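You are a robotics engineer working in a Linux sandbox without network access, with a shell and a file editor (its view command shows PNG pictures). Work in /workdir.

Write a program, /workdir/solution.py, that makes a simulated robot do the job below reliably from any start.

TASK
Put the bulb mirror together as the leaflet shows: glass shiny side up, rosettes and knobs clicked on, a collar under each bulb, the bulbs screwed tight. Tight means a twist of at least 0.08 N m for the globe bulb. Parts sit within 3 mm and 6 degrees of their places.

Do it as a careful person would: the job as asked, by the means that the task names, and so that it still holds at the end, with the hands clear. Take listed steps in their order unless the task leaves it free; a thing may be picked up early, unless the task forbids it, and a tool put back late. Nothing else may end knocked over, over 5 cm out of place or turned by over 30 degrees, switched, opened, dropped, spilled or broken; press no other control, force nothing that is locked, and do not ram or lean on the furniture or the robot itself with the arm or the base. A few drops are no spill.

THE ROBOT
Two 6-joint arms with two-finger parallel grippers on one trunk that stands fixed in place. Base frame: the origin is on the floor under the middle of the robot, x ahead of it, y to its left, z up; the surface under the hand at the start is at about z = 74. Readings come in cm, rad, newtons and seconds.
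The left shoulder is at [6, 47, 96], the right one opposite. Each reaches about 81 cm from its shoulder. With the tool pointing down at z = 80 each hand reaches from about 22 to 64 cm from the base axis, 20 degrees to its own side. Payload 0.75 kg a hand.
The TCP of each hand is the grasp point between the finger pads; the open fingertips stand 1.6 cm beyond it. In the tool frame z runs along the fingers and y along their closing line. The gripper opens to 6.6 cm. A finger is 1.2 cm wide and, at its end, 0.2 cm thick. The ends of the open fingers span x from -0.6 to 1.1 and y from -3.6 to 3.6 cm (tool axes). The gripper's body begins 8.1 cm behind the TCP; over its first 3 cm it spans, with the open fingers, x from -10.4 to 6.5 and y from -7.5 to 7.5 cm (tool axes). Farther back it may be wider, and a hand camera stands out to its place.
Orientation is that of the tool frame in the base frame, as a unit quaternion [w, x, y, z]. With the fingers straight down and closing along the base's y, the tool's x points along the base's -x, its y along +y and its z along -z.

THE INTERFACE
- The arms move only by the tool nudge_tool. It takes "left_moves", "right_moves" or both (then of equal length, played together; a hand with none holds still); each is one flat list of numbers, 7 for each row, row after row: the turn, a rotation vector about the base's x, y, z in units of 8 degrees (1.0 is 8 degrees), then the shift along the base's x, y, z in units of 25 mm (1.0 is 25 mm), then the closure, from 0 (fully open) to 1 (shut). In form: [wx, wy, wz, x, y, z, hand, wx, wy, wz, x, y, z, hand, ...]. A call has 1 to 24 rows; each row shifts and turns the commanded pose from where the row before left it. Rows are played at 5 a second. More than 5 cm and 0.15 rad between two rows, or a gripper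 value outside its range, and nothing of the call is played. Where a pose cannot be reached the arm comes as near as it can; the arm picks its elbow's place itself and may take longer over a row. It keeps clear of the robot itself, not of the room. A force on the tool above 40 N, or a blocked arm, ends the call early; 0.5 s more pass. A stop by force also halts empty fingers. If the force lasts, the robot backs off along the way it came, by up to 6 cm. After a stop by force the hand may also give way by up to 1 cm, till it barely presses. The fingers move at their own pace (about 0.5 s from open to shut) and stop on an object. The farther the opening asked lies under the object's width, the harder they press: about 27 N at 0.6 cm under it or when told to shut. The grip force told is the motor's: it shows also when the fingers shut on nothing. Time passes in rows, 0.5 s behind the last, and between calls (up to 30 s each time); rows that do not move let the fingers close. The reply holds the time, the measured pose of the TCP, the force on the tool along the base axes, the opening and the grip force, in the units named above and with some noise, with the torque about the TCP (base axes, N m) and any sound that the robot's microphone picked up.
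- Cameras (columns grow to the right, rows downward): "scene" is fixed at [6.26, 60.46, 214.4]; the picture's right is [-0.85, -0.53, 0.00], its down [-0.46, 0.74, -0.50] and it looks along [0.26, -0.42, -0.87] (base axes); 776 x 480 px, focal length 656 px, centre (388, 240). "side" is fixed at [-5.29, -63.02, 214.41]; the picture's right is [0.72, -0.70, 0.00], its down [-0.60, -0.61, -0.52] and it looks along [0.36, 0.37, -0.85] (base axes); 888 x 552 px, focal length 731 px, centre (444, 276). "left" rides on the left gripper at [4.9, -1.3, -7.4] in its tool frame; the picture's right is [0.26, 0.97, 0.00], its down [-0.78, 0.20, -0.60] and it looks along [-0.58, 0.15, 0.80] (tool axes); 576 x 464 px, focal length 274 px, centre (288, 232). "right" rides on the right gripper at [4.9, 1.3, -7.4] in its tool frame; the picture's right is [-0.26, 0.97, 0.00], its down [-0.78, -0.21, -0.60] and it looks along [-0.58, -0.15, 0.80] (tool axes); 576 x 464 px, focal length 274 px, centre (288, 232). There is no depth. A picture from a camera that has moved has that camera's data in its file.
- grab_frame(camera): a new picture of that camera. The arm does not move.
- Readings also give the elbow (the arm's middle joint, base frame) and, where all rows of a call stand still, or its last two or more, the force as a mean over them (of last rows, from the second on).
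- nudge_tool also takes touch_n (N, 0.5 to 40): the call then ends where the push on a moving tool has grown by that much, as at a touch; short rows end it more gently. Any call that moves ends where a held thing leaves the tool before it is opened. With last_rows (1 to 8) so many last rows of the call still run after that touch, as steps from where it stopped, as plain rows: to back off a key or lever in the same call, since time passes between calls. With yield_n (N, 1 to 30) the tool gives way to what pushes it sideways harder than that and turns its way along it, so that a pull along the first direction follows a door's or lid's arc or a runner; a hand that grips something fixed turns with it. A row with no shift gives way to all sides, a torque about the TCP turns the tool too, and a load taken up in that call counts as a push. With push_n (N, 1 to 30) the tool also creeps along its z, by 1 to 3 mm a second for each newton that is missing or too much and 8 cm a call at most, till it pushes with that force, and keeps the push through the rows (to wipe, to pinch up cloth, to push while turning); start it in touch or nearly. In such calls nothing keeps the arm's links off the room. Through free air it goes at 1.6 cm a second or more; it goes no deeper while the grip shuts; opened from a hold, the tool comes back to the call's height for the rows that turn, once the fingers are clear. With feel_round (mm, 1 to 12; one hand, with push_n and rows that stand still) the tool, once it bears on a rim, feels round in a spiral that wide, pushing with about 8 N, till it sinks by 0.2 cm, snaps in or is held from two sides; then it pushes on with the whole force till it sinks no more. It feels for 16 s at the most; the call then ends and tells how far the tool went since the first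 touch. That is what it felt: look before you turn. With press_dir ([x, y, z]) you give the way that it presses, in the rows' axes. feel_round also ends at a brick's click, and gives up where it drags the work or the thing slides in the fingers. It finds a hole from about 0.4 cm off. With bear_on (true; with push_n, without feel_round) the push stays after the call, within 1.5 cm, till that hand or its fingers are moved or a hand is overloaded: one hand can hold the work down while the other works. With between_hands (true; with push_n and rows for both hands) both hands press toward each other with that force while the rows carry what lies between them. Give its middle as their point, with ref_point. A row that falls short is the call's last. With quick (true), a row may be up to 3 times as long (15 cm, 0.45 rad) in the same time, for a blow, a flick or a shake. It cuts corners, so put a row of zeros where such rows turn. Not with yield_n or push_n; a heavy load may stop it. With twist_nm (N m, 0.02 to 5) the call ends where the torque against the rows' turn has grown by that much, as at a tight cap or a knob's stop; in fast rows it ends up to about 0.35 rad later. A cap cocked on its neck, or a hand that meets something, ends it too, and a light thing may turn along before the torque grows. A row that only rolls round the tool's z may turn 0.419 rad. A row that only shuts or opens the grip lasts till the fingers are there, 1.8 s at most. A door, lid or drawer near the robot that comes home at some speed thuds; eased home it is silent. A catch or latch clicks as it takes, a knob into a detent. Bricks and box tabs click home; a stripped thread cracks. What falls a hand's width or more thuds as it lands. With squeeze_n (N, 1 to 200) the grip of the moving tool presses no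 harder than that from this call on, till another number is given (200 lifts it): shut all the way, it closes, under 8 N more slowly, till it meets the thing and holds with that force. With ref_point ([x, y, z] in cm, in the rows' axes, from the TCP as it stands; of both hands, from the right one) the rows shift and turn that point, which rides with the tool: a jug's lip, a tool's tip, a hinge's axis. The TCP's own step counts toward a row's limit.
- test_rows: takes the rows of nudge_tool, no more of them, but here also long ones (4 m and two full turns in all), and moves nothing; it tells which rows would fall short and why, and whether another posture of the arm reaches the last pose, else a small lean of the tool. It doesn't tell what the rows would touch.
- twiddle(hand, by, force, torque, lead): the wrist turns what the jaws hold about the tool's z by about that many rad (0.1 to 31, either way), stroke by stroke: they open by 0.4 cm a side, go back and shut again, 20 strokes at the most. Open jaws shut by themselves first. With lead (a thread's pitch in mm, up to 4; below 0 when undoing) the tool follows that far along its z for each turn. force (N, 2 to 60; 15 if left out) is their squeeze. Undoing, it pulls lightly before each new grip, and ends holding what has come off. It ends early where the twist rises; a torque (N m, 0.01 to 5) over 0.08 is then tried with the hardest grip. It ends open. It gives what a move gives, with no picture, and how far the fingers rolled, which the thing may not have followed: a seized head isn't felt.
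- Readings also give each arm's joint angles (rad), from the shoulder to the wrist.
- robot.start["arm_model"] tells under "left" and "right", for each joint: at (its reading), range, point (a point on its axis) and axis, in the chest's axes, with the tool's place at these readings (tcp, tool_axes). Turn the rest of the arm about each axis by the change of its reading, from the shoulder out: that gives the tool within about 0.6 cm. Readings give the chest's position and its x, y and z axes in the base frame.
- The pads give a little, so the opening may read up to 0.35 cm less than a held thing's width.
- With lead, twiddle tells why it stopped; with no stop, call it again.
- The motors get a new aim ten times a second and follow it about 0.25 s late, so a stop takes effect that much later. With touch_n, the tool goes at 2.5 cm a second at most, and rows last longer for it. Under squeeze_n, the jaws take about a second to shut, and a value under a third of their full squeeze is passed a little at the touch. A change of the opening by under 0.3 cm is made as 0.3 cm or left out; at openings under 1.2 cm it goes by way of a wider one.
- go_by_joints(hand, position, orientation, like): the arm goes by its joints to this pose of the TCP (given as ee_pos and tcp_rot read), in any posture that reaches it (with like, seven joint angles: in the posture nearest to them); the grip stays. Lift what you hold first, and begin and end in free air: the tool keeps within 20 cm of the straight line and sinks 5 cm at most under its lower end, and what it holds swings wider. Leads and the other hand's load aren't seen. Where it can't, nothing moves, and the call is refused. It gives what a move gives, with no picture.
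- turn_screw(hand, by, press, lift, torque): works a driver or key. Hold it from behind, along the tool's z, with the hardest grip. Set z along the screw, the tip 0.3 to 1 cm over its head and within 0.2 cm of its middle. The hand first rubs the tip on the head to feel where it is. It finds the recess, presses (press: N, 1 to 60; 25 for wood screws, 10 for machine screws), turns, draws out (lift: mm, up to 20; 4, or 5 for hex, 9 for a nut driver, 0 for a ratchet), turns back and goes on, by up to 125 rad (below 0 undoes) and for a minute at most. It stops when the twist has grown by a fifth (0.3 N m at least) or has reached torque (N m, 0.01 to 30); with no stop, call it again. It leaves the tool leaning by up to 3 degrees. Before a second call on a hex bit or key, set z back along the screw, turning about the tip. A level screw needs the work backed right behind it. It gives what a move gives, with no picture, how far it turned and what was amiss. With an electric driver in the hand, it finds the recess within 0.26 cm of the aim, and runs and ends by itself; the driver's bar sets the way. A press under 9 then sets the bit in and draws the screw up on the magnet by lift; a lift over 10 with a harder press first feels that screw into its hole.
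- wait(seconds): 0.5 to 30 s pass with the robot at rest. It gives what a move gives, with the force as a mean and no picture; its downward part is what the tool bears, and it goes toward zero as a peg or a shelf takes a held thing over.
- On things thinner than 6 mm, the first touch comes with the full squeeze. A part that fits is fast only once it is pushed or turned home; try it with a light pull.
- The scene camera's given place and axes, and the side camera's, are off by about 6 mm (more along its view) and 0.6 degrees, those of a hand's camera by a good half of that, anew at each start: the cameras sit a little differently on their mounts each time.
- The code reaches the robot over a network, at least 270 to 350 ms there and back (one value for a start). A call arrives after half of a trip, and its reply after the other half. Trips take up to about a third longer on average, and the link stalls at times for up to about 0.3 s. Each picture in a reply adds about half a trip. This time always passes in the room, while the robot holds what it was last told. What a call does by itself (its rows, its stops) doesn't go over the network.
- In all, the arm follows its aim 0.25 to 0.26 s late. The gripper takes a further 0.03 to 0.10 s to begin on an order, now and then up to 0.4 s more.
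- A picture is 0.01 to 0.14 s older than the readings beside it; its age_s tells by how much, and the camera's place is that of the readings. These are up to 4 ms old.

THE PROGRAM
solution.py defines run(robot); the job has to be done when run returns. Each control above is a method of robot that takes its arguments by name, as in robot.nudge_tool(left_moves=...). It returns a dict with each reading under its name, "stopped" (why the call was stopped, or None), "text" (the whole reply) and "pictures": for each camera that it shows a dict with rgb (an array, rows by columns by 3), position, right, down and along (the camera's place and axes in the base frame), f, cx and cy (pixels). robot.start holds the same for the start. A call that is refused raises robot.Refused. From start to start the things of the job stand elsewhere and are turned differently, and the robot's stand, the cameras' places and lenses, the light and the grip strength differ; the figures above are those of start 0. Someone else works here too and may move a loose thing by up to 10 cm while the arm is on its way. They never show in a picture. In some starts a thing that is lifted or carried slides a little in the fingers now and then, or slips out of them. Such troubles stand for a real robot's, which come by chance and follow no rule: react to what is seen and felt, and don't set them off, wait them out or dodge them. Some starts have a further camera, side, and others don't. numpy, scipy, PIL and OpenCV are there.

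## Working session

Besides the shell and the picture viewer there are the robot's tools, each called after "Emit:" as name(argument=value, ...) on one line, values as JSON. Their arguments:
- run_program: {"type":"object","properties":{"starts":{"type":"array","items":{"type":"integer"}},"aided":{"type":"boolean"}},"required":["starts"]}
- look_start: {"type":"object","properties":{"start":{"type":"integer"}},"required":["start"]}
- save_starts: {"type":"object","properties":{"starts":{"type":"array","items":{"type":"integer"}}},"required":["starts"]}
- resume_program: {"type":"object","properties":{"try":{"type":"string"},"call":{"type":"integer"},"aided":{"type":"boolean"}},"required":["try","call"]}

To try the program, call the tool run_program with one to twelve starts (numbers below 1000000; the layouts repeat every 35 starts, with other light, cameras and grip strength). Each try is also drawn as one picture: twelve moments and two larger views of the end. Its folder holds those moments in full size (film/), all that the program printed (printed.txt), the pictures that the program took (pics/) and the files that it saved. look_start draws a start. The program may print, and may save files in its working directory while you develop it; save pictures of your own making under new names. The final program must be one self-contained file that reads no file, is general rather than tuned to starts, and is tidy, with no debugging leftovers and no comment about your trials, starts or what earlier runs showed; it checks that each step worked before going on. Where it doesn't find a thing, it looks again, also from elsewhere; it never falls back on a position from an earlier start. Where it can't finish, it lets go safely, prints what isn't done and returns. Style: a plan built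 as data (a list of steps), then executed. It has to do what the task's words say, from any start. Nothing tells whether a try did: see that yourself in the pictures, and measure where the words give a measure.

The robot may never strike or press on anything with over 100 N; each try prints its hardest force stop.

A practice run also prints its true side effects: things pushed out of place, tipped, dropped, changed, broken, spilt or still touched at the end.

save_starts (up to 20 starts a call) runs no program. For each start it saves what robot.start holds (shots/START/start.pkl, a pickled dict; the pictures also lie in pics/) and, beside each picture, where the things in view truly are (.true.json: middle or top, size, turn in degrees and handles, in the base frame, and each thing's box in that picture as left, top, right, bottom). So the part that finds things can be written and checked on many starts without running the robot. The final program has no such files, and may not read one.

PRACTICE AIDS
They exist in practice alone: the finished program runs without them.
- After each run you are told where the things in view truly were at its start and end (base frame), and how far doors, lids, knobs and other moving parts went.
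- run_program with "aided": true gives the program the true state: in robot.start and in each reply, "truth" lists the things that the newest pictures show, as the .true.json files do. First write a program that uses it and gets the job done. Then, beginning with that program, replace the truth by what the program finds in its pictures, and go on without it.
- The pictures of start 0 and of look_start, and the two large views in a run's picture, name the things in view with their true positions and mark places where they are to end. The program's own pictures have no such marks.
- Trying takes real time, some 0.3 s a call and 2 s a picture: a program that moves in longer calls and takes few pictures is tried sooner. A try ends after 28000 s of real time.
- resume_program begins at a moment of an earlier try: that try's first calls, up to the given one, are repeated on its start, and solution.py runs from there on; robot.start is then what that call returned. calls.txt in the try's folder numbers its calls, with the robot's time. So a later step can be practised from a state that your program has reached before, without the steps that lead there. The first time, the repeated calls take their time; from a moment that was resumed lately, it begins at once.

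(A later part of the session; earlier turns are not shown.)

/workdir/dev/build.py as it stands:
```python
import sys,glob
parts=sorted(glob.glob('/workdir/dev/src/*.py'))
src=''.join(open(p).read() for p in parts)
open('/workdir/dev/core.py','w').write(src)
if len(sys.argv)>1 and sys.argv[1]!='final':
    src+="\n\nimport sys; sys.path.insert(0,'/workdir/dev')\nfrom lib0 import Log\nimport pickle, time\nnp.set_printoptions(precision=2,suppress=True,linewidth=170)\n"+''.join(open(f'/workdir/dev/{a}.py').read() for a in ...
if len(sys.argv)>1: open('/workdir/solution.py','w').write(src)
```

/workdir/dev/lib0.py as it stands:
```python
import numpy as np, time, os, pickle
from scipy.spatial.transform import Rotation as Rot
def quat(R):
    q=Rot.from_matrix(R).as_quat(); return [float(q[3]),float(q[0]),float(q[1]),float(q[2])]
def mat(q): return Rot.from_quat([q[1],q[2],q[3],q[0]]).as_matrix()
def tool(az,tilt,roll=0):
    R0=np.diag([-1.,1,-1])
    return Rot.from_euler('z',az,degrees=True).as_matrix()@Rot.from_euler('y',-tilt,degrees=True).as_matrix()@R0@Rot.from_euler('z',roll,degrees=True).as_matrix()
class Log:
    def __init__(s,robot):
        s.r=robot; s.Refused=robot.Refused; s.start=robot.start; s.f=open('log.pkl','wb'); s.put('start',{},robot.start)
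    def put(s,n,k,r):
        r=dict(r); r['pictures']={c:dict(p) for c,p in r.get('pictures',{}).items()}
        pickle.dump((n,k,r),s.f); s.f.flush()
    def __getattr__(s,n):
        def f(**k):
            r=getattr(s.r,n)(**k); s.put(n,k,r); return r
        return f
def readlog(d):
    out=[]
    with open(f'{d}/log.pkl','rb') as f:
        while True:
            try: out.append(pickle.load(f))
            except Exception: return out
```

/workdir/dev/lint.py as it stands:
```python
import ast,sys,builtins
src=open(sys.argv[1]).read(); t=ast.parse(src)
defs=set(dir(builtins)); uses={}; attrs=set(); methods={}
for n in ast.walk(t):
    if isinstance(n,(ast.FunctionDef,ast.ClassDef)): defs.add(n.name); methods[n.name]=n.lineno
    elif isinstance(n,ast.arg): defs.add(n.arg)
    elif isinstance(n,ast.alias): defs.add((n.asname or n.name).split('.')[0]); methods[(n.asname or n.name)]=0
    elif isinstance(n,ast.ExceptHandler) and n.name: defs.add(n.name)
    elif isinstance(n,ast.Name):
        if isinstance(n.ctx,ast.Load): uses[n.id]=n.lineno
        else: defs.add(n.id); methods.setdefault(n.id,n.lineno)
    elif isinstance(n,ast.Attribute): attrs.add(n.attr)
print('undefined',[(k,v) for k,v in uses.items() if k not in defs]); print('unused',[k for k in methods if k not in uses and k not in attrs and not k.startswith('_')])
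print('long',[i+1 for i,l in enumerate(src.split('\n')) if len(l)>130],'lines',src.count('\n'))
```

Emit:
run_program(starts=[449,484,379,414,274,309,554,589,318,326], aided=true)

```text
start 449: the program ran to its end; ended at 903 s after 402 calls; force stops 0; side effects: bulb3 is still touched; picture: runs/057_start449/film.png
truly, at the start (base frame, cm): bulb mirror frame middle [54.9, 9.9, 76.8], turned -86.0 degrees; square looking glass middle [60.8, 41.7, 76.8], turned -91.0 degrees; bulb collar middle [52.4, -14.8, 75.9], turned 130.0 degrees; bulb collar middle [50.8, -22.5, 75.9], turned -90.0 degrees; bulb collar middle [52.7, -33.5, 75.6], turned 134.0 degrees; bulb collar middle [45.8, -13.9, 75.9], turned -99.0 degrees; bulb collar middle [41.6, -20.7, 75.9], turned -161.0 degrees; bulb collar middle [39.9, -30.1, 75.9], turned 41.0 degrees; globe bulb middle [66.8, -15.9, 78.6], turned -90.0 degrees; globe bulb middle [68.9, -35.2, 75.7], turned 4.0 degrees; globe bulb middle [77.1, -29.9, 75.7], turned -73.0 degrees; globe bulb middle [59.8, -15.9, 78.6], turned -90.0 degrees; globe bulb middle [59.8, -22.5, 78.6], turned -90.0 degrees; globe bulb middle [59.8, -29.1, 78.6], turned -90.0 degrees; corner rosette middle [47.8, 49.8, 75.5], turned -91.0 degrees; corner rosette middle [47.7, 44.5, 75.5], turned -91.0 degrees
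truly, at the end (base frame, cm): bulb mirror frame middle [51.8, 7.7, 76.8], turned -97.0 degrees; square looking glass middle [60.8, 41.7, 76.8], turned -91.0 degrees; bulb collar middle [52.4, -14.8, 75.9], turned 130.0 degrees; bulb collar middle [50.8, -22.5, 75.9], turned -90.0 degrees; bulb collar middle [52.7, -33.5, 75.6], turned 134.0 degrees; bulb collar middle [45.8, -13.9, 75.9], turned -99.0 degrees; bulb collar middle [41.6, -20.7, 75.9], turned -161.0 degrees; bulb collar middle [39.9, -30.1, 75.9], turned 41.0 degrees; globe bulb middle [66.8, -15.9, 78.6], turned -90.0 degrees; globe bulb middle [52.6, -7.3, 82.2], turned -131.0 degrees; globe bulb middle [75.7, -33.2, 78.8], turned -126.0 degrees; globe bulb middle [56.0, 22.1, 82.2], turned -89.0 degrees; globe bulb middle [61.0, -8.3, 82.2], turned -110.0 degrees; globe bulb middle [64.4, 21.1, 82.2], turned -29.0 degrees; corner rosette middle [47.8, 49.8, 75.5], turned -91.0 degrees; corner rosette middle [47.7, 44.5, 75.5], turned -91.0 degrees
@402 far bulb picked
@402 left [29, 31] cpu 174

start 484: the program ran to its end; ended at 822 s after 388 calls; force stops 0; side effects: bulb3 is still touched; picture: runs/057_start484/film.png
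truly, at the start (base frame, cm): bulb mirror frame middle [54.9, 9.9, 76.8], turned -86.0 degrees; square looking glass middle [60.8, 41.7, 76.8], turned -91.0 degrees; bulb collar middle [52.4, -14.8, 75.9], turned 130.0 degrees; bulb collar middle [50.8, -22.5, 75.9], turned -90.0 degrees; bulb collar middle [52.7, -33.5, 75.6], turned 134.0 degrees; bulb collar middle [45.8, -13.9, 75.9], turned -99.0 degrees; bulb collar middle [41.6, -20.7, 75.9], turned -161.0 degrees; bulb collar middle [39.9, -30.1, 75.9], turned 41.0 degrees; globe bulb middle [66.8, -15.9, 78.6], turned -90.0 degrees; globe bulb middle [68.9, -35.2, 75.7], turned 4.0 degrees; globe bulb middle [77.1, -29.9, 75.7], turned -73.0 degrees; globe bulb middle [59.8, -15.9, 78.6], turned -90.0 degrees; globe bulb middle [59.8, -22.5, 78.6], turned -90.0 degrees; globe bulb middle [59.8, -29.1, 78.6], turned -90.0 degrees; corner rosette middle [47.8, 49.8, 75.5], turned -91.0 degrees; corner rosette middle [47.7, 44.5, 75.5], turned -91.0 degrees
truly, at the end (base frame, cm): bulb mirror frame middle [51.9, 7.8, 76.8], turned -96.0 degrees; square looking glass middle [60.8, 41.7, 76.8], turned -91.0 degrees; bulb collar middle [52.4, -14.8, 75.9], turned 130.0 degrees; bulb collar middle [50.8, -22.5, 75.9], turned -90.0 degrees; bulb collar middle [52.7, -33.6, 75.6], turned 134.0 degrees; bulb collar middle [45.8, -13.9, 75.9], turned -99.0 degrees; bulb collar middle [41.6, -20.7, 75.9], turned -161.0 degrees; bulb collar middle [39.9, -30.1, 75.9], turned 41.0 degrees; globe bulb middle [66.8, -15.9, 78.6], turned -90.0 degrees; globe bulb middle [52.7, -7.1, 82.2], turned -176.0 degrees; globe bulb middle [76.0, -31.9, 78.9], turned -131.0 degrees; globe bulb middle [56.0, 22.3, 82.2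], turned -89.0 degrees; globe bulb middle [61.2, -8.1, 82.2], turned -92.0 degrees; globe bulb middle [64.5, 21.3, 82.2], turned -89.0 degrees; corner rosette middle [47.8, 49.8, 75.5], turned -91.0 degrees; corner rosette middle [47.7, 44.5, 75.5], turned -91.0 degrees
@388 far bulb picked
@388 left [29, 31] cpu 143

start 379: the program ran to its end; ended at 1014 s after 452 calls; force stops 0; side effects: bulb3 is still touched; picture: runs/057_start379/film.png
truly, at the start (base frame, cm): bulb mirror frame middle [54.9, 9.9, 76.8], turned -86.0 degrees; square looking glass middle [60.8, 41.7, 76.8], turned -91.0 degrees; bulb collar middle [52.4, -14.8, 75.9], turned 130.0 degrees; bulb collar middle [50.8, -22.5, 75.9], turned -90.0 degrees; bulb collar middle [52.7, -33.5, 75.6], turned 134.0 degrees; bulb collar middle [45.8, -13.9, 75.9], turned -99.0 degrees; bulb collar middle [41.6, -20.7, 75.9], turned -161.0 degrees; bulb collar middle [39.9, -30.1, 75.9], turned 41.0 degrees; globe bulb middle [66.8, -15.9, 78.6], turned -90.0 degrees; globe bulb middle [68.9, -35.2, 75.7], turned 4.0 degrees; globe bulb middle [77.1, -29.9, 75.7], turned -73.0 degrees; globe bulb middle [59.8, -15.9, 78.6], turned -90.0 degrees; globe bulb middle [59.8, -22.5, 78.6], turned -90.0 degrees; globe bulb middle [59.8, -29.1, 78.6], turned -90.0 degrees; corner rosette middle [47.8, 49.8, 75.5], turned -91.0 degrees; corner rosette middle [47.7, 44.5, 75.5], turned -91.0 degrees
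truly, at the end (base frame, cm): bulb mirror frame middle [51.7, 7.7, 76.8], turned -97.0 degrees; square looking glass middle [60.8, 41.7, 76.8], turned -91.0 degrees; bulb collar middle [52.4, -14.8, 75.9], turned 130.0 degrees; bulb collar middle [50.8, -22.5, 75.9], turned -90.0 degrees; bulb collar middle [52.7, -33.5, 75.6], turned 134.0 degrees; bulb collar middle [45.8, -13.9, 75.9], turned -99.0 degrees; bulb collar middle [41.6, -20.7, 75.9], turned -161.0 degrees; bulb collar middle [39.9, -30.1, 75.9], turned 41.0 degrees; globe bulb middle [66.8, -15.9, 78.6], turned -90.0 degrees; globe bulb middle [52.4, -7.3, 82.2], turned -167.0 degrees; globe bulb middle [76.2, -32.8, 78.9], turned -121.0 degrees; globe bulb middle [56.0, 22.1, 82.2], turned -36.0 degrees; globe bulb middle [60.9, -8.3, 82.2], turned -121.0 degrees; globe bulb middle [64.4, 21.1, 82.2], turned -89.0 degrees; corner rosette middle [47.8, 49.8, 75.5], turned -91.0 degrees; corner rosette middle [47.7, 44.5, 75.5], turned -91.0 degrees
@304 lift True 5 calls
@452 far bulb picked
@452 left [29, 31] cpu 232

start 414: the program ran to its end; ended at 830 s after 388 calls; force stops 0; side effects: bulb3 is still touched; picture: runs/057_start414/film.png
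truly, at the start (base frame, cm): bulb mirror frame middle [54.9, 9.9, 76.8], turned -86.0 degrees; square looking glass middle [60.8, 41.7, 76.8], turned -91.0 degrees; bulb collar middle [52.4, -14.8, 75.9], turned 130.0 degrees; bulb collar middle [50.8, -22.5, 75.9], turned -90.0 degrees; bulb collar middle [52.7, -33.5, 75.6], turned 134.0 degrees; bulb collar middle [45.8, -13.9, 75.9], turned -99.0 degrees; bulb collar middle [41.6, -20.7, 75.9], turned -161.0 degrees; bulb collar middle [39.9, -30.1, 75.9], turned 41.0 degrees; globe bulb middle [66.8, -15.9, 78.6], turned -90.0 degrees; globe bulb middle [68.9, -35.2, 75.7], turned 4.0 degrees; globe bulb middle [77.1, -29.9, 75.7], turned -73.0 degrees; globe bulb middle [59.8, -15.9, 78.6], turned -90.0 degrees; globe bulb middle [59.8, -22.5, 78.6], turned -90.0 degrees; globe bulb middle [59.8, -29.1, 78.6], turned -90.0 degrees; corner rosette middle [47.8, 49.8, 75.5], turned -91.0 degrees; corner rosette middle [47.7, 44.5, 75.5], turned -91.0 degrees
truly, at the end (base frame, cm): bulb mirror frame middle [51.7, 7.8, 76.8], turned -97.0 degrees; square looking glass middle [60.8, 41.7, 76.8], turned -91.0 degrees; bulb collar middle [52.4, -14.8, 75.9], turned 130.0 degrees; bulb collar middle [50.8, -22.5, 75.9], turned -90.0 degrees; bulb collar middle [52.7, -33.5, 75.6], turned 134.0 degrees; bulb collar middle [45.8, -13.9, 75.9], turned -99.0 degrees; bulb collar middle [41.6, -20.7, 75.9], turned -161.0 degrees; bulb collar middle [39.9, -30.1, 75.9], turned 41.0 degrees; globe bulb middle [66.8, -15.9, 78.6], turned -90.0 degrees; globe bulb middle [52.3, -7.2, 82.2], turned -107.0 degrees; globe bulb middle [75.9, -32.2, 78.6], turned -128.0 degrees; globe bulb middle [56.0, 22.1, 82.2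], turned 28.0 degrees; globe bulb middle [60.8, -8.3, 82.2], turned -110.0 degrees; globe bulb middle [64.5, 21.1, 82.2], turned -31.0 degrees; corner rosette middle [47.8, 49.8, 75.5], turned -91.0 degrees; corner rosette middle [47.7, 44.5, 75.5], turned -91.0 degrees
@388 far bulb picked
@388 left [29, 31] cpu 157

start 274: the program ran to its end; ended at 922 s after 412 calls; force stops 0; side effects: bulb3 is still touched; picture: runs/057_start274/film.png
truly, at the start (base frame, cm): bulb mirror frame middle [54.9, 9.9, 76.8], turned -86.0 degrees; square looking glass middle [60.8, 41.7, 76.8], turned -91.0 degrees; bulb collar middle [52.4, -14.8, 75.9], turned 130.0 degrees; bulb collar middle [50.8, -22.5, 75.9], turned -90.0 degrees; bulb collar middle [52.7, -33.5, 75.6], turned 134.0 degrees; bulb collar middle [45.8, -13.9, 75.9], turned -99.0 degrees; bulb collar middle [41.6, -20.7, 75.9], turned -161.0 degrees; bulb collar middle [39.9, -30.1, 75.9], turned 41.0 degrees; globe bulb middle [66.8, -15.9, 78.6], turned -90.0 degrees; globe bulb middle [68.9, -35.2, 75.7], turned 4.0 degrees; globe bulb middle [77.1, -29.9, 75.7], turned -73.0 degrees; globe bulb middle [59.8, -15.9, 78.6], turned -90.0 degrees; globe bulb middle [59.8, -22.5, 78.6], turned -90.0 degrees; globe bulb middle [59.8, -29.1, 78.6], turned -90.0 degrees; corner rosette middle [47.8, 49.8, 75.5], turned -91.0 degrees; corner rosette middle [47.7, 44.5, 75.5], turned -91.0 degrees
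truly, at the end (base frame, cm): bulb mirror frame middle [52.0, 7.9, 76.8], turned -96.0 degrees; square looking glass middle [60.8, 41.7, 76.8], turned -91.0 degrees; bulb collar middle [52.4, -14.8, 75.9], turned 131.0 degrees; bulb collar middle [50.8, -22.5, 75.9], turned -90.0 degrees; bulb collar middle [52.7, -33.5, 75.6], turned 134.0 degrees; bulb collar middle [45.8, -13.9, 75.9], turned -99.0 degrees; bulb collar middle [41.6, -20.7, 75.9], turned -161.0 degrees; bulb collar middle [39.9, -30.1, 75.9], turned 41.0 degrees; globe bulb middle [66.8, -15.9, 78.6], turned -90.0 degrees; globe bulb middle [52.9, -7.1, 82.2], turned -161.0 degrees; globe bulb middle [76.0, -32.7, 79.0], turned -96.0 degrees; globe bulb middle [56.1, 22.3, 82.2], turned 22.0 degrees; globe bulb middle [61.4, -8.0, 82.2], turned -131.0 degrees; globe bulb middle [64.5, 21.4, 82.2], turned -90.0 degrees; corner rosette middle [47.8, 49.8, 75.5], turned -91.0 degrees; corner rosette middle [47.7, 44.5, 75.5], turned -91.0 degrees
@412 far bulb picked
@412 left [29, 31] cpu 192

start 309: the program ran to its end; ended at 865 s after 394 calls; force stops 0; side effects: bulb3 is still touched; picture: runs/057_start309/film.png
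truly, at the start (base frame, cm): bulb mirror frame middle [54.9, 9.9, 76.8], turned -86.0 degrees; square looking glass middle [60.8, 41.7, 76.8], turned -91.0 degrees; bulb collar middle [52.4, -14.8, 75.9], turned 130.0 degrees; bulb collar middle [50.8, -22.5, 75.9], turned -90.0 degrees; bulb collar middle [52.7, -33.5, 75.6], turned 134.0 degrees; bulb collar middle [45.8, -13.9, 75.9], turned -99.0 degrees; bulb collar middle [41.6, -20.7, 75.9], turned -161.0 degrees; bulb collar middle [39.9, -30.1, 75.9], turned 41.0 degrees; globe bulb middle [66.8, -15.9, 78.6], turned -90.0 degrees; globe bulb middle [68.9, -35.2, 75.7], turned 4.0 degrees; globe bulb middle [77.1, -29.9, 75.7], turned -73.0 degrees; globe bulb middle [59.8, -15.9, 78.6], turned -90.0 degrees; globe bulb middle [59.8, -22.5, 78.6], turned -90.0 degrees; globe bulb middle [59.8, -29.1, 78.6], turned -90.0 degrees; corner rosette middle [47.8, 49.8, 75.5], turned -91.0 degrees; corner rosette middle [47.7, 44.5, 75.5], turned -91.0 degrees
truly, at the end (base frame, cm): bulb mirror frame middle [51.7, 7.7, 76.8], turned -97.0 degrees; square looking glass middle [60.8, 41.7, 76.8], turned -91.0 degrees; bulb collar middle [52.4, -14.8, 75.9], turned 130.0 degrees; bulb collar middle [50.8, -22.5, 75.9], turned -90.0 degrees; bulb collar middle [52.7, -33.5, 75.6], turned 134.0 degrees; bulb collar middle [45.8, -13.9, 75.9], turned -99.0 degrees; bulb collar middle [41.6, -20.7, 75.9], turned -161.0 degrees; bulb collar middle [39.9, -30.1, 75.9], turned 41.0 degrees; globe bulb middle [66.8, -15.9, 78.6], turned -90.0 degrees; globe bulb middle [52.5, -7.3, 82.2], turned -132.0 degrees; globe bulb middle [75.8, -33.5, 78.7], turned -117.0 degrees; globe bulb middle [55.9, 22.1, 82.2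], turned -32.0 degrees; globe bulb middle [60.9, -8.3, 82.2], turned -110.0 degrees; globe bulb middle [64.4, 21.1, 82.2], turned -91.0 degrees; corner rosette middle [47.8, 49.8, 75.5], turned -91.0 degrees; corner rosette middle [47.7, 44.5, 75.5], turned -91.0 degrees
@394 far bulb picked
@394 left [29, 31] cpu 170

start 554: the program ran to its end; ended at 1053 s after 493 calls; force stops 0; side effects: bulb3 is still touched; picture: runs/057_start554/film.png
truly, at the start (base frame, cm): bulb mirror frame middle [54.9, 9.9, 76.8], turned -86.0 degrees; square looking glass middle [60.8, 41.7, 76.8], turned -91.0 degrees; bulb collar middle [52.4, -14.8, 75.9], turned 130.0 degrees; bulb collar middle [50.8, -22.5, 75.9], turned -90.0 degrees; bulb collar middle [52.7, -33.5, 75.6], turned 134.0 degrees; bulb collar middle [45.8, -13.9, 75.9], turned -99.0 degrees; bulb collar middle [41.6, -20.7, 75.9], turned -161.0 degrees; bulb collar middle [39.9, -30.1, 75.9], turned 41.0 degrees; globe bulb middle [66.8, -15.9, 78.6], turned -90.0 degrees; globe bulb middle [68.9, -35.2, 75.7], turned 4.0 degrees; globe bulb middle [77.1, -29.9, 75.7], turned -73.0 degrees; globe bulb middle [59.8, -15.9, 78.6], turned -90.0 degrees; globe bulb middle [59.8, -22.5, 78.6], turned -90.0 degrees; globe bulb middle [59.8, -29.1, 78.6], turned -90.0 degrees; corner rosette middle [47.8, 49.8, 75.5], turned -91.0 degrees; corner rosette middle [47.7, 44.5, 75.5], turned -91.0 degrees
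truly, at the end (base frame, cm): bulb mirror frame middle [51.8, 7.8, 76.8], turned -97.0 degrees; square looking glass middle [60.8, 41.7, 76.8], turned -91.0 degrees; bulb collar middle [52.4, -14.8, 75.9], turned 131.0 degrees; bulb collar middle [50.8, -22.5, 75.9], turned -90.0 degrees; bulb collar middle [52.7, -33.5, 75.6], turned 134.0 degrees; bulb collar middle [45.8, -13.9, 75.9], turned -99.0 degrees; bulb collar middle [41.6, -20.7, 75.9], turned -161.0 degrees; bulb collar middle [39.9, -30.1, 75.9], turned 41.0 degrees; globe bulb middle [47.5, 23.2, 82.2], turned -70.0 degrees; globe bulb middle [52.5, -7.2, 82.2], turned -155.0 degrees; globe bulb middle [75.9, -31.9, 79.0], turned -86.0 degrees; globe bulb middle [56.0, 22.2, 82.2], turned 32.0 degrees; globe bulb middle [60.9, -8.2, 82.2], turned -110.0 degrees; globe bulb middle [64.4, 21.2, 82.2], turned -90.0 degrees; corner rosette middle [47.8, 49.8, 75.5], turned -91.0 degrees; corner rosette middle [47.7, 44.5, 75.5], turned -91.0 degrees
@384 set the bulb at (-6.0, 14.8): no bulb is within reach
@493 far bulb picked
@493 left [31] cpu 208

start 589: the program ran to its end; ended at 857 s after 402 calls; force stops 0; side effects: bulb3 is still touched; picture: runs/057_start589/film.png
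truly, at the start (base frame, cm): bulb mirror frame middle [54.9, 9.9, 76.8], turned -86.0 degrees; square looking glass middle [60.8, 41.7, 76.8], turned -91.0 degrees; bulb collar middle [52.4, -14.8, 75.9], turned 130.0 degrees; bulb collar middle [50.8, -22.5, 75.9], turned -90.0 degrees; bulb collar middle [52.7, -33.5, 75.6], turned 134.0 degrees; bulb collar middle [45.8, -13.9, 75.9], turned -99.0 degrees; bulb collar middle [41.6, -20.7, 75.9], turned -161.0 degrees; bulb collar middle [39.9, -30.1, 75.9], turned 41.0 degrees; globe bulb middle [66.8, -15.9, 78.6], turned -90.0 degrees; globe bulb middle [68.9, -35.2, 75.7], turned 4.0 degrees; globe bulb middle [77.1, -29.9, 75.7], turned -73.0 degrees; globe bulb middle [59.8, -15.9, 78.6], turned -90.0 degrees; globe bulb middle [59.8, -22.5, 78.6], turned -90.0 degrees; globe bulb middle [59.8, -29.1, 78.6], turned -90.0 degrees; corner rosette middle [47.8, 49.8, 75.5], turned -91.0 degrees; corner rosette middle [47.7, 44.5, 75.5], turned -91.0 degrees
truly, at the end (base frame, cm): bulb mirror frame middle [51.7, 7.8, 76.8], turned -97.0 degrees; square looking glass middle [60.8, 41.7, 76.8], turned -91.0 degrees; bulb collar middle [52.4, -14.8, 75.9], turned 130.0 degrees; bulb collar middle [55.2, -27.4, 75.9], turned -96.0 degrees; bulb collar middle [52.7, -33.5, 75.6], turned 134.0 degrees; bulb collar middle [45.8, -13.9, 75.9], turned -99.0 degrees; bulb collar middle [41.6, -20.7, 75.9], turned -161.0 degrees; bulb collar middle [39.9, -30.1, 75.9], turned 41.0 degrees; globe bulb middle [66.8, -15.9, 78.6], turned -90.0 degrees; globe bulb middle [52.4, -7.2, 82.2], turned -166.0 degrees; globe bulb middle [75.3, -32.5, 78.9], turned -134.0 degrees; globe bulb middle [56.0, 22.1, 82.2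], turned 31.0 degrees; globe bulb middle [60.8, -8.3, 82.2], turned -111.0 degrees; globe bulb middle [64.4, 21.1, 82.2], turned -90.0 degrees; corner rosette middle [47.8, 49.8, 75.5], turned -91.0 degrees; corner rosette middle [47.7, 44.5, 75.5], turned -91.0 degrees
@402 far bulb picked
@402 left [29, 31] cpu 149

start 318: the program ran to its end; ended at 1000 s after 458 calls; force stops 0; side effects: bulb2 is still touched; picture: runs/057_start318/film.png
truly, at the start (base frame, cm): bulb mirror frame middle [47.6, 8.6, 76.8], turned -91.0 degrees; square looking glass middle [56.9, 41.7, 76.8], turned -90.0 degrees; bulb collar middle [45.8, -15.9, 75.9], turned -90.0 degrees; bulb collar middle [45.8, -22.5, 75.9], turned -90.0 degrees; bulb collar middle [45.8, -29.1, 75.9], turned -90.0 degrees; bulb collar middle [35.2, -14.0, 75.9], turned 41.0 degrees; bulb collar middle [38.8, -22.5, 75.9], turned -90.0 degrees; bulb collar middle [33.7, -32.0, 75.6], turned 130.0 degrees; globe bulb middle [61.8, -15.9, 78.6], turned -90.0 degrees; globe bulb middle [72.1, -12.9, 75.7], turned -22.0 degrees; globe bulb middle [66.4, -34.9, 75.7], turned -61.0 degrees; globe bulb middle [54.8, -15.9, 78.6], turned -90.0 degrees; globe bulb middle [51.2, -21.0, 76.5], turned 116.0 degrees; globe bulb middle [44.2, -34.4, 75.7], turned 122.0 degrees; corner rosette middle [43.8, 49.7, 75.5], turned -90.0 degrees; corner rosette middle [43.8, 44.4, 75.5], turned -90.0 degrees
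truly, at the end (base frame, cm): bulb mirror frame middle [47.4, 8.8, 76.8], turned -92.0 degrees; square looking glass middle [56.9, 41.7, 76.8], turned -90.0 degrees; bulb collar middle [45.8, -15.9, 75.9], turned -90.0 degrees; bulb collar middle [45.7, -22.5, 75.9], turned -89.0 degrees; bulb collar middle [45.8, -29.1, 75.9], turned -90.0 degrees; bulb collar middle [35.2, -14.0, 75.9], turned 41.0 degrees; bulb collar middle [38.8, -22.5, 75.9], turned -90.0 degrees; bulb collar middle [33.7, -32.0, 75.6], turned 130.0 degrees; globe bulb middle [57.9, -6.4, 82.2], turned -91.0 degrees; globe bulb middle [72.7, -13.1, 78.9], turned -64.0 degrees; globe bulb middle [41.9, 23.8, 82.2], turned 52.0 degrees; globe bulb middle [58.9, 23.2, 82.2], turned 39.0 degrees; globe bulb middle [50.4, 23.5, 82.2], turned -79.0 degrees; globe bulb middle [49.5, -6.1, 82.2], turned -1.0 degrees; corner rosette middle [43.8, 49.7, 75.5], turned -90.0 degrees; corner rosette middle [43.8, 44.4, 75.5], turned -90.0 degrees
@408 set the bulb at (-6.0, -14.8): no bulb is within reach
@458 far bulb picked
@458 left [31] cpu 201

start 326: the program ran to its end; ended at 559 s after 272 calls; force stops 0; side effects: bulb3 is still touched; picture: runs/057_start326/film.png
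truly, at the start (base frame, cm): bulb mirror frame middle [55.0, 4.3, 76.8], turned -90.0 degrees; square looking glass middle [60.5, 36.3, 76.8], turned -90.0 degrees; bulb collar middle [48.7, -22.4, 75.9], turned 91.0 degrees; bulb collar middle [50.0, -28.1, 75.9], turned -88.0 degrees; bulb collar middle [50.3, -34.7, 75.9], turned -88.0 degrees; bulb collar middle [42.8, -21.8, 75.9], turned -88.0 degrees; bulb collar middle [43.0, -28.4, 75.9], turned -88.0 degrees; bulb collar middle [41.8, -34.4, 75.9], turned 6.0 degrees; globe bulb middle [64.3, -31.5, 77.1], turned 129.0 degrees; globe bulb middle [73.5, -20.9, 75.7], turned 162.0 degrees; globe bulb middle [77.2, -31.8, 75.7], turned -44.0 degrees; globe bulb middle [58.8, -21.2, 78.6], turned -88.0 degrees; globe bulb middle [59.0, -27.8, 78.6], turned -88.0 degrees; globe bulb middle [59.3, -34.4, 78.6], turned -88.0 degrees; corner rosette middle [46.1, 44.8, 75.5], turned -9.0 degrees; corner rosette middle [47.4, 38.9, 75.5], turned -90.0 degrees
truly, at the end (base frame, cm): bulb mirror frame middle [53.7, 3.4, 76.8], turned -95.0 degrees; square looking glass middle [60.5, 36.3, 76.8], turned -90.0 degrees; bulb collar middle [48.7, -22.4, 75.9], turned 91.0 degrees; bulb collar middle [50.0, -28.1, 75.9], turned -88.0 degrees; bulb collar middle [50.3, -34.7, 75.9], turned -88.0 degrees; bulb collar middle [42.8, -21.8, 75.9], turned -88.0 degrees; bulb collar middle [43.0, -28.4, 75.9], turned -88.0 degrees; bulb collar middle [41.8, -34.4, 75.9], turned 6.0 degrees; globe bulb middle [55.0, -11.5, 82.2], turned -62.0 degrees; globe bulb middle [73.5, -20.9, 75.7], turned 162.0 degrees; globe bulb middle [76.0, -34.4, 78.9], turned -99.0 degrees; globe bulb middle [63.5, -12.2, 82.2], turned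 -28.0 degrees; globe bulb middle [57.4, 18.0, 82.2], turned 51.0 degrees; globe bulb middle [65.8, 17.3, 82.2], turned -52.0 degrees; corner rosette middle [46.1, 44.8, 75.5], turned -9.0 degrees; corner rosette middle [47.4, 38.9, 75.5], turned -90.0 degrees
@129 lift True 5 calls
@272 far bulb picked
@272 left [29, 31] cpu 86
```

```bash
cd /workdir; for f in runs/057_start{449,484,379,414,274,309,554,589,318,326}/detail.txt; do echo == $f; awk '/ roll a/{p=1} p{print}' $f | grep -E "hop|PHASE|cage|closer|>>>|search" | sed -e 's/, 75.7\]/]/' -e 's/open 6.6 ->.*cost/cost/' | cut -c1-125; done
```

```text
== runs/057_start449/detail.txt
  hop right [ 76.4 -27.9  76.4] t71 a107 m0.80 lean -56 tw 45 cost 15.0 roll a137 @358
   cage [ 0.35 -0.35  1.05] z [ 0.76  0.03 -0.65] y [0.43 0.73 0.53]
   PHASE round 363 w6.60 ([77.1, -29.9], -73.0, 71) tool [-1.17 -2.24  1.98]
   PHASE moved_roll 365 w6.60 ([77.1, -29.9], -73.0, 71) tool [-0.87 -1.91  2.11]
   PHASE grip_roll 367 w5.41 ([77.1, -29.9], -73.0, 71) tool [-0.82 -1.76  2.16]
   PHASE moved_roll 369 w5.43 ([76.2, -31.9, 75.9], -105.0, 77) tool [-0.86 -0.9   3.28]
  closer bulb [ 74.2 -28.8  76.5] t71 a130 m0.77 -> [ 75.4 -30.1  76.5] t71 a119 m0.86
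  hop right [ 75.4 -30.1  76.5] t71 a119 m0.86 lean -56 tw 15 cost 11.4 roll a149 @376
   cage [ 0.35 -0.13  1.5 ] z [ 0.6  -0.01 -0.8 ] y [0.7  0.49 0.52]
   PHASE round 381 w6.60 ([76.3, -32.2], -96.0, 71) tool [-1.69 -1.02  2.56]
   PHASE moved_roll 383 w6.60 ([76.3, -32.2], -96.0, 71) tool [-1.59 -0.97  2.6 ]
   PHASE grip_roll 385 w5.41 ([76.3, -32.2], -96.0, 71) tool [-1.57 -0.94  2.73]
   PHASE moved_roll 387 w5.43 ([75.4, -33.0], -125.0, 71) tool [-1.05  0.65  4.43]
  closer bulb [ 73.6 -31.6  76.5] t71 a141 m0.77 -> [ 74.1 -31.1  76.6] t71 a131 m0.88
  hop right [ 74.1 -31.1  76.6] t71 a131 m0.88 lean -48 tw 10 open 5.2 -> [ 44.5 -24.3  75.3] cost 11.1 @394
>>> far bulb picked
>>> left [29, 31] cpu 174
== runs/057_start484/detail.txt
  hop right [ 76.4 -27.8  76.5] t71 a109 m0.81 lean 56 tw -35 cost 13.8 roll a154 @360
   cage [0.35 0.29 1.5 ] z [ 0.72 -0.01 -0.7 ] y [-0.55 -0.61 -0.57]
   PHASE round 367 w6.57 ([77.1, -29.9], -73.0, 71) tool [1.88 2.08 2.65]
   PHASE moved_roll 369 w6.57 ([77.1, -29.9], -73.0, 71) tool [1.71 1.6  2.86]
   PHASE grip_roll 371 w5.67 ([77.1, -29.9], -73.0, 71) tool [1.63 1.32 2.88]
   PHASE moved_roll 373 w5.39 ([75.4, -32.3], -131.0, 71) tool [ 1.55 -1.02  4.93]
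  closer bulb [ 73.3 -29.8  76.6] t70 a142 m0.77 -> [ 74.3 -30.   76.6] t71 a134 m0.82
  hop right [ 74.3 -30.   76.6] t71 a134 m0.82 lean 48 tw -10 open 5.2 -> [44.1 -5.5 78.4] cost 10.1 @380
>>> far bulb picked
>>> left [29, 31] cpu 143
== runs/057_start379/detail.txt
  hop right [ 76.4 -27.9  76.4] t71 a108 m0.81 lean -48 tw 45 cost 14.3 roll a138 @371
   cage [ 0.35 -0.35  2.  ] z [ 0.72 -0.05 -0.69] y [0.46 0.77 0.43]
   PHASE round 376 w6.56 ([77.1, -29.9], -73.0, 71) tool [-1.14 -2.19  3.05]
   PHASE moved_roll 378 w6.56 ([77.1, -29.9], -73.0, 71) tool [-1.06 -1.78  3.1 ]
   PHASE grip_roll 380 w5.56 ([77.1, -29.9], -73.0, 71) tool [-0.99 -1.76  3.18]
   PHASE moved_roll 382 w5.56 ([76.7, -31.0], -119.0, 71) tool [-0.66  0.02  4.54]
  closer bulb [ 74.2 -28.8  76.4] t71 a130 m0.77 -> [ 75.7 -28.9  76.5] t71 a120 m0.86
  hop right [ 75.7 -28.9  76.5] t71 a120 m0.86 lean -56 tw 15 cost 12.8 roll a150 @389
   cage [ 0.35 -0.13  2.  ] z [ 0.61  0.   -0.79] y [0.69 0.49 0.54]
   PHASE round 395 w6.56 ([76.7, -31.0], -119.0, 71) tool [-1.66 -1.13  3.19]
   PHASE moved_roll 397 w6.56 ([76.7, -31.0], -119.0, 71) tool [-1.47 -0.7   3.39]
   PHASE grip_roll 399 w5.56 ([76.7, -31.0], -119.0, 71) tool [-1.38 -0.9   3.55]
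   PHASE moved_roll 401 w5.56 ([76.7, -31.0], -119.0, 71) tool [-0.36  2.31  5.69]
  closer bulb [ 73.9 -30.5  76.5] t71 a142 m0.77 -> [ 75.6 -28.9  76.5] t71 a120 m0.83
  hop right [ 75.6 -28.9  76.5] t71 a120 m0.83 lean -56 tw 15 cost 11.9 roll a150 @408
   cage [ 0.35 -0.13  2.  ] z [ 0.61  0.01 -0.79] y [0.68 0.5  0.54]
   PHASE round 413 w6.56 ([76.7, -31.0], -119.0, 71) tool [-1.71 -1.11  3.15]
   PHASE moved_roll 415 w6.56 ([76.7, -31.0], -119.0, 71) tool [-1.61 -0.85  3.42]
   PHASE grip_roll 417 w5.56 ([76.7, -31.0], -119.0, 71) tool [-1.62 -0.84  3.48]
   PHASE moved_roll 419 w5.56 ([76.7, -31.0], -119.0, 71) tool [-0.72  2.45  5.67]
  closer bulb [ 73.9 -30.5  76.5] t71 a142 m0.77 -> [ 75.6 -28.9  76.5] t71 a119 m0.83
  hop right [ 75.6 -28.9  76.5] t71 a119 m0.83 lean -48 tw 25 cost 11.9 roll a149 @426
   cage [ 0.35 -0.21  1.05] z [ 0.74 -0.05 -0.67] y [0.55 0.61 0.56]
   PHASE round 431 w6.53 ([77.1, -30.9], -126.0, 71) tool [-1.27 -1.27  2.62]
   PHASE moved_roll 433 w6.56 ([77.1, -30.9], -126.0, 71) tool [-1.24 -1.05  2.78]
   PHASE grip_roll 435 w5.67 ([77.1, -30.9], -126.0, 71) tool [-1.33 -0.81  2.73]
   PHASE moved_roll 437 w5.67 ([75.8, -32.7, 75.8], -121.0, 73) tool [-1.27  0.14  3.99]
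  closer bulb [ 73.9 -30.5  76.4] t71 a142 m0.77 -> [ 74.4 -31.   76.5] t71 a141 m0.92
  hop right [ 74.4 -31.   76.5] t71 a141 m0.92 lean 40 tw 0 open 5.2 -> [43.8 -5.7 78.4] cost 9.5 @444
>>> far bulb picked
>>> left [29, 31] cpu 232
== runs/057_start414/detail.txt
  hop right [ 76.4 -27.9  76.4] t71 a108 m0.85 lean -48 tw 45 cost 15.7 roll a138 @359
   cage [ 0.35 -0.35  2.  ] z [ 0.73 -0.05 -0.69] y [0.46 0.77 0.43]
   PHASE round 365 w6.59 ([77.1, -29.9], -73.0, 71) tool [-0.99 -2.27  3.01]
   PHASE moved_roll 367 w6.59 ([77.1, -29.9], -73.0, 71) tool [-0.76 -1.73  3.11]
   PHASE grip_roll 369 w5.40 ([77.1, -29.9], -73.0, 71) tool [-0.73 -1.62  3.12]
   PHASE moved_roll 371 w5.40 ([76.2, -31.7], -128.0, 71) tool [-0.71 -0.37  4.31]
  closer bulb [ 74.2 -28.8  76.4] t71 a130 m0.77 -> [ 75.  -30.1  76.4] t71 a129 m0.88
  hop right [ 75.  -30.1  76.4] t71 a129 m0.88 lean 48 tw -25 cost 12.7 @378
>>> far bulb picked
>>> left [29, 31] cpu 157
== runs/057_start274/detail.txt
  hop right [ 76.4 -27.8  76.4] t71 a108 m0.81 lean -48 tw 45 cost 14.7 roll a138 @366
   cage [ 0.35 -0.35  2.  ] z [ 0.72 -0.06 -0.69] y [0.47 0.78 0.42]
   PHASE round 373 w6.55 ([77.1, -29.9], -73.0, 71) tool [-1.38 -1.8   2.88]
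   PHASE moved_roll 375 w6.55 ([77.1, -29.9], -73.0, 71) tool [-1.04 -1.64  3.09]
   PHASE grip_roll 377 w5.54 ([77.1, -29.9], -73.0, 71) tool [-1.05 -1.83  3.18]
   PHASE moved_roll 379 w5.54 ([77.0, -30.5], -107.0, 71) tool [-0.35  0.4   4.78]
  closer bulb [ 74.2 -28.8  76.5] t71 a130 m0.77 -> [ 76.  -28.3  76.5] t71 a116 m0.86
  hop right [ 76.  -28.3  76.5] t71 a116 m0.86 lean -48 tw 35 cost 11.8 roll a146 @386
   cage [ 0.35 -0.29  1.05] z [ 0.76 -0.02 -0.65] y [0.47 0.7  0.53]
   PHASE round 391 w6.55 ([77.0, -30.5], -107.0, 71) tool [-1.34 -1.91  2.31]
   PHASE moved_roll 393 w6.55 ([77.0, -30.5], -107.0, 71) tool [-1.29 -1.71  2.4 ]
   PHASE grip_roll 395 w5.54 ([77.0, -30.5], -107.0, 71) tool [-1.2  -1.62  2.37]
   PHASE moved_roll 397 w5.54 ([75.8, -32.7], -100.0, 71) tool [-1.06 -0.71  3.19]
  closer bulb [ 74.1 -29.8  76.4] t71 a138 m0.77 -> [ 74.6 -30.6  76.5] t71 a128 m0.92
  hop right [ 74.6 -30.6  76.5] t71 a128 m0.92 lean 48 tw -10 open 5.2 -> [44.3 -5.6 78.4] cost 11.6 @404
>>> far bulb picked
>>> left [29, 31] cpu 192
== runs/057_start309/detail.txt
  hop right [ 76.5 -27.9  76.4] t71 a107 m0.82 lean -48 tw 45 cost 15.2 roll a137 @348
   cage [ 0.35 -0.35  2.  ] z [ 0.72 -0.05 -0.69] y [0.46 0.78 0.43]
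   PHASE round 353 w6.59 ([77.1, -29.9], -73.0, 71) tool [-1.05 -2.16  3.04]
   PHASE moved_roll 355 w6.59 ([77.1, -29.9], -73.0, 71) tool [-0.8  -1.73  3.15]
   PHASE grip_roll 357 w5.47 ([77.1, -29.9], -73.0, 71) tool [-0.66 -1.65  3.2 ]
   PHASE moved_roll 359 w5.47 ([76.5, -31.3], -123.0, 71) tool [-0.38 -0.17  4.54]
  closer bulb [ 74.3 -28.8  76.4] t71 a130 m0.77 -> [ 75.7 -29.2  76.5] t71 a121 m0.81
  hop right [ 75.7 -29.2  76.5] t71 a121 m0.81 lean -40 tw 25 cost 10.7 roll a151 @366
   cage [ 0.35 -0.21  1.5 ] z [ 0.72 -0.15 -0.68] y [0.57 0.69 0.45]
   PHASE round 372 w6.59 ([76.6, -31.4], -123.0, 71) tool [-1.18 -1.66  2.86]
   PHASE moved_roll 374 w6.59 ([76.6, -31.4], -123.0, 71) tool [-1.13 -1.42  3.08]
   PHASE grip_roll 376 w5.58 ([76.6, -31.4], -123.0, 71) tool [-1.12 -1.27  3.11]
   PHASE moved_roll 378 w5.58 ([75.6, -33.4, 75.8], -117.0, 72) tool [-1.1   0.12  4.36]
  closer bulb [ 73.8 -30.9  76.4] t71 a144 m0.77 -> [ 74.2 -31.7  76.5] t71 a143 m0.96
  hop right [ 74.2 -31.7  76.5] t71 a143 m0.96 lean 40 tw 0 open 5.2 -> [43.8 -5.8 78.4] cost 10.9 @385
>>> far bulb picked
>>> left [29, 31] cpu 170
== runs/057_start554/detail.txt
  hop right [ 76.4 -27.9  76.4] t71 a106 m0.78 lean 80 tw 35 cost 12.3 roll a151 @366
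   cage [ 0.35 -0.29  2.  ] z [ 0.59  0.29 -0.76] y [-0.76  0.53 -0.38]
   PHASE round 371 w6.61 ([77.1, -29.9], -73.0, 71) tool [ 2.26 -1.52  2.29]
   PHASE moved_roll 373 w6.61 ([77.1, -29.9], -73.0, 71) tool [ 2.46 -1.57  2.41]
   PHASE grip_roll 375 w5.42 ([77.1, -29.9], -73.0, 71) tool [ 2.53 -1.55  2.45]
   PHASE moved_roll 377 w5.42 ([76.8, -30.0], -96.0, 71) tool [ 2.13 -2.86  3.8 ]
  closer bulb [ 73.4 -29.9  76.5] t71 a141 m0.77 -> None
>>> set the bulb at (-6.0, 14.8): no bulb is within reach
  closer bulb [ 66.7 -15.2  80.3] m0.68 -> [ 66.6 -15.3  80.3] m0.78
  search bulb ['[ 76.3 -27.8  76.4] t71 a111 m0.82', '[ 66.6 -15.3  80.3] m0.78']
  hop right [ 66.6 -15.3  80.3] m0.78 lean 40 tw 0 open 5.7 -> [43.9 -5.7 78.4] cost 4.1 @416
  hop left [43.9 -5.7 83.8] m1.00 lean 32 tw 0 open 5.7 -> goal cost 0.4 @439
  hop right [ 76.3 -27.8  76.4] t71 a111 m0.82 lean -48 tw 45 cost 10.3 roll a141 @466
   cage [ 0.35 -0.35  1.05] z [ 0.76 -0.02 -0.65] y [0.42 0.78 0.46]
   PHASE round 472 w6.58 ([76.8, -30.0], -96.0, 71) tool [-0.91 -2.17  1.99]
   PHASE moved_roll 474 w6.58 ([76.8, -30.0], -96.0, 71) tool [-0.81 -1.81  2.14]
   PHASE grip_roll 476 w5.68 ([76.8, -30.0], -96.0, 71) tool [-0.74 -1.8   2.16]
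   PHASE moved_roll 478 w5.39 ([75.3, -32.1], -116.0, 71) tool [-0.45 -1.14  2.82]
  closer bulb [ 74.1 -29.1  76.4] t71 a133 m0.77 -> [ 74.5 -30.   76.4] t71 a121 m0.79
  hop right [ 74.5 -30.   76.4] t71 a121 m0.79 lean 48 tw -35 cost 9.3 @485
>>> far bulb picked
>>> left [31] cpu 208
== runs/057_start589/detail.txt
  hop right [ 76.4 -27.8  76.5] t70 a108 m0.79 lean 56 tw -35 cost 13.5 roll a153 @376
   cage [0.35 0.29 1.5 ] z [ 0.72 -0.01 -0.7 ] y [-0.55 -0.61 -0.56]
   PHASE round 381 w6.59 ([77.1, -29.9], -73.0, 71) tool [1.92 1.94 2.87]
   PHASE moved_roll 383 w6.55 ([77.1, -29.9], -73.0, 71) tool [1.81 1.58 3.02]
   PHASE grip_roll 385 w5.40 ([77.1, -29.9], -73.0, 71) tool [1.76 1.35 3.07]
   PHASE moved_roll 387 w5.40 ([75.0, -32.5], -133.0, 71) tool [ 1.26 -0.31  4.42]
  closer bulb [ 73.3 -29.8  76.6] t70 a142 m0.77 -> [ 73.4 -30.7  76.5] t71 a142 m0.90
  hop right [ 73.4 -30.7  76.5] t71 a142 m0.90 lean 40 tw 0 open 5.2 -> [43.7 -5.6 78.4] cost 10.3 @394
>>> far bulb picked
>>> left [29, 31] cpu 149
== runs/057_start318/detail.txt
  hop right [ 71.  -12.9  76.5] t71 a160 m0.84 lean -40 tw 25 cost 10.6 roll a-170 @432
   cage [ 0.35 -0.21  2.  ] z [ 0.65  0.31 -0.69] y [0.02 0.9  0.43]
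   PHASE round 437 w6.55 ([72.1, -12.9], -22.0, 71) tool [-0.17 -0.48  3.24]
   PHASE moved_roll 439 w6.55 ([72.1, -12.9], -22.0, 71) tool [ 0.03 -0.43  3.34]
   PHASE grip_roll 441 w5.54 ([72.1, -12.9], -22.0, 71) tool [-0.01 -0.32  3.36]
   PHASE moved_roll 443 w5.54 ([72.4, -13.7], -66.0, 71) tool [0.9  1.97 4.8 ]
  closer bulb [ 70.6 -15.4  76.4] t71 a-178 m0.77 -> [ 71.2 -14.1  76.6] t78 a-152 m0.95
  hop right [ 71.2 -14.1  76.6] t78 a-152 m0.95 lean -24 tw 15 cost 14.2 @450
>>> far bulb picked
>>> left [31] cpu 201
== runs/057_start326/detail.txt
  hop right [ 76.3 -31.1  76.3] t71 a136 m0.85 lean -40 tw 25 cost 12.2 roll a166 @246
   cage [ 0.35 -0.21  1.05] z [ 0.69  0.01 -0.73] y [0.38 0.84 0.37]
   PHASE round 251 w6.55 ([77.2, -31.8], -44.0, 71) tool [-0.46 -0.77  2.22]
   PHASE moved_roll 253 w6.55 ([77.2, -31.8], -44.0, 71) tool [-0.21 -0.52  2.19]
   PHASE grip_roll 255 w5.56 ([77.2, -31.8], -44.0, 71) tool [-0.3  -0.46  2.26]
   PHASE moved_roll 257 w5.56 ([75.8, -34.4], -96.0, 71) tool [0.35 0.26 2.53]
  closer bulb [ 74.8 -33.   76.4] t71 a158 m0.77 -> [ 74.5 -33.9  76.4] t71 a152 m0.89
  hop right [ 74.5 -33.9  76.4] t71 a152 m0.89 lean 40 tw 0 open 5.2 -> [ 46.7 -11.   78.4] cost 9.4 @264
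>>> far bulb picked
>>> left [29, 31] cpu 86
```

```bash
cd /workdir/dev; cp -r src src_bak11; python3 build.py final; python3 lint.py ../solution.py; cp ../solution.py final_v4.py; diff final_v3.py final_v4.py; grep -n -E "open\(|pickle|import |truth" ../solution.py; wc -l ../solution.py
```

```text
undefined []
unused ['run']
long [2105] lines 2715
2105c2105
<         """Rolls a lying bulb to the hop's site, with the fingertips loosely round its globe."""
---
>         """Rolls a lying bulb to the hop's site. The fingertips close loosely round its globe, the leading one well clear of it."""
2108d2107
<             arm.grip(2 * GLOBE_R + .8)
2109a2109,2112
>             across = arm.pose.R[:, 1]
>             aside = across @ (bulb.centre - arm.pose.p) + .3 * np.sign(across @ (arc[0].centre - bulb.centre))
>             arm.creep(TIP, arm.pose(TIP) + across * aside, speed=1.5, loaded=True)
>             arm.grip(2 * GLOBE_R + 1, 5)
2112c2115
<             self.table.loose.append(Part(BULB, arc[-1].pose, UNSURE))
---
>             self.table.loose.append(Part(BULB, arc[-2].pose, UNSURE))
7:import copy
8:import itertools
9:from collections import Counter
10:from contextlib import suppress
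11:from dataclasses import dataclass
12:from functools import cache, partial
14:import cv2
15:import numpy as np
16:from scipy.spatial.transform import Rotation
2715 ../solution.py
```

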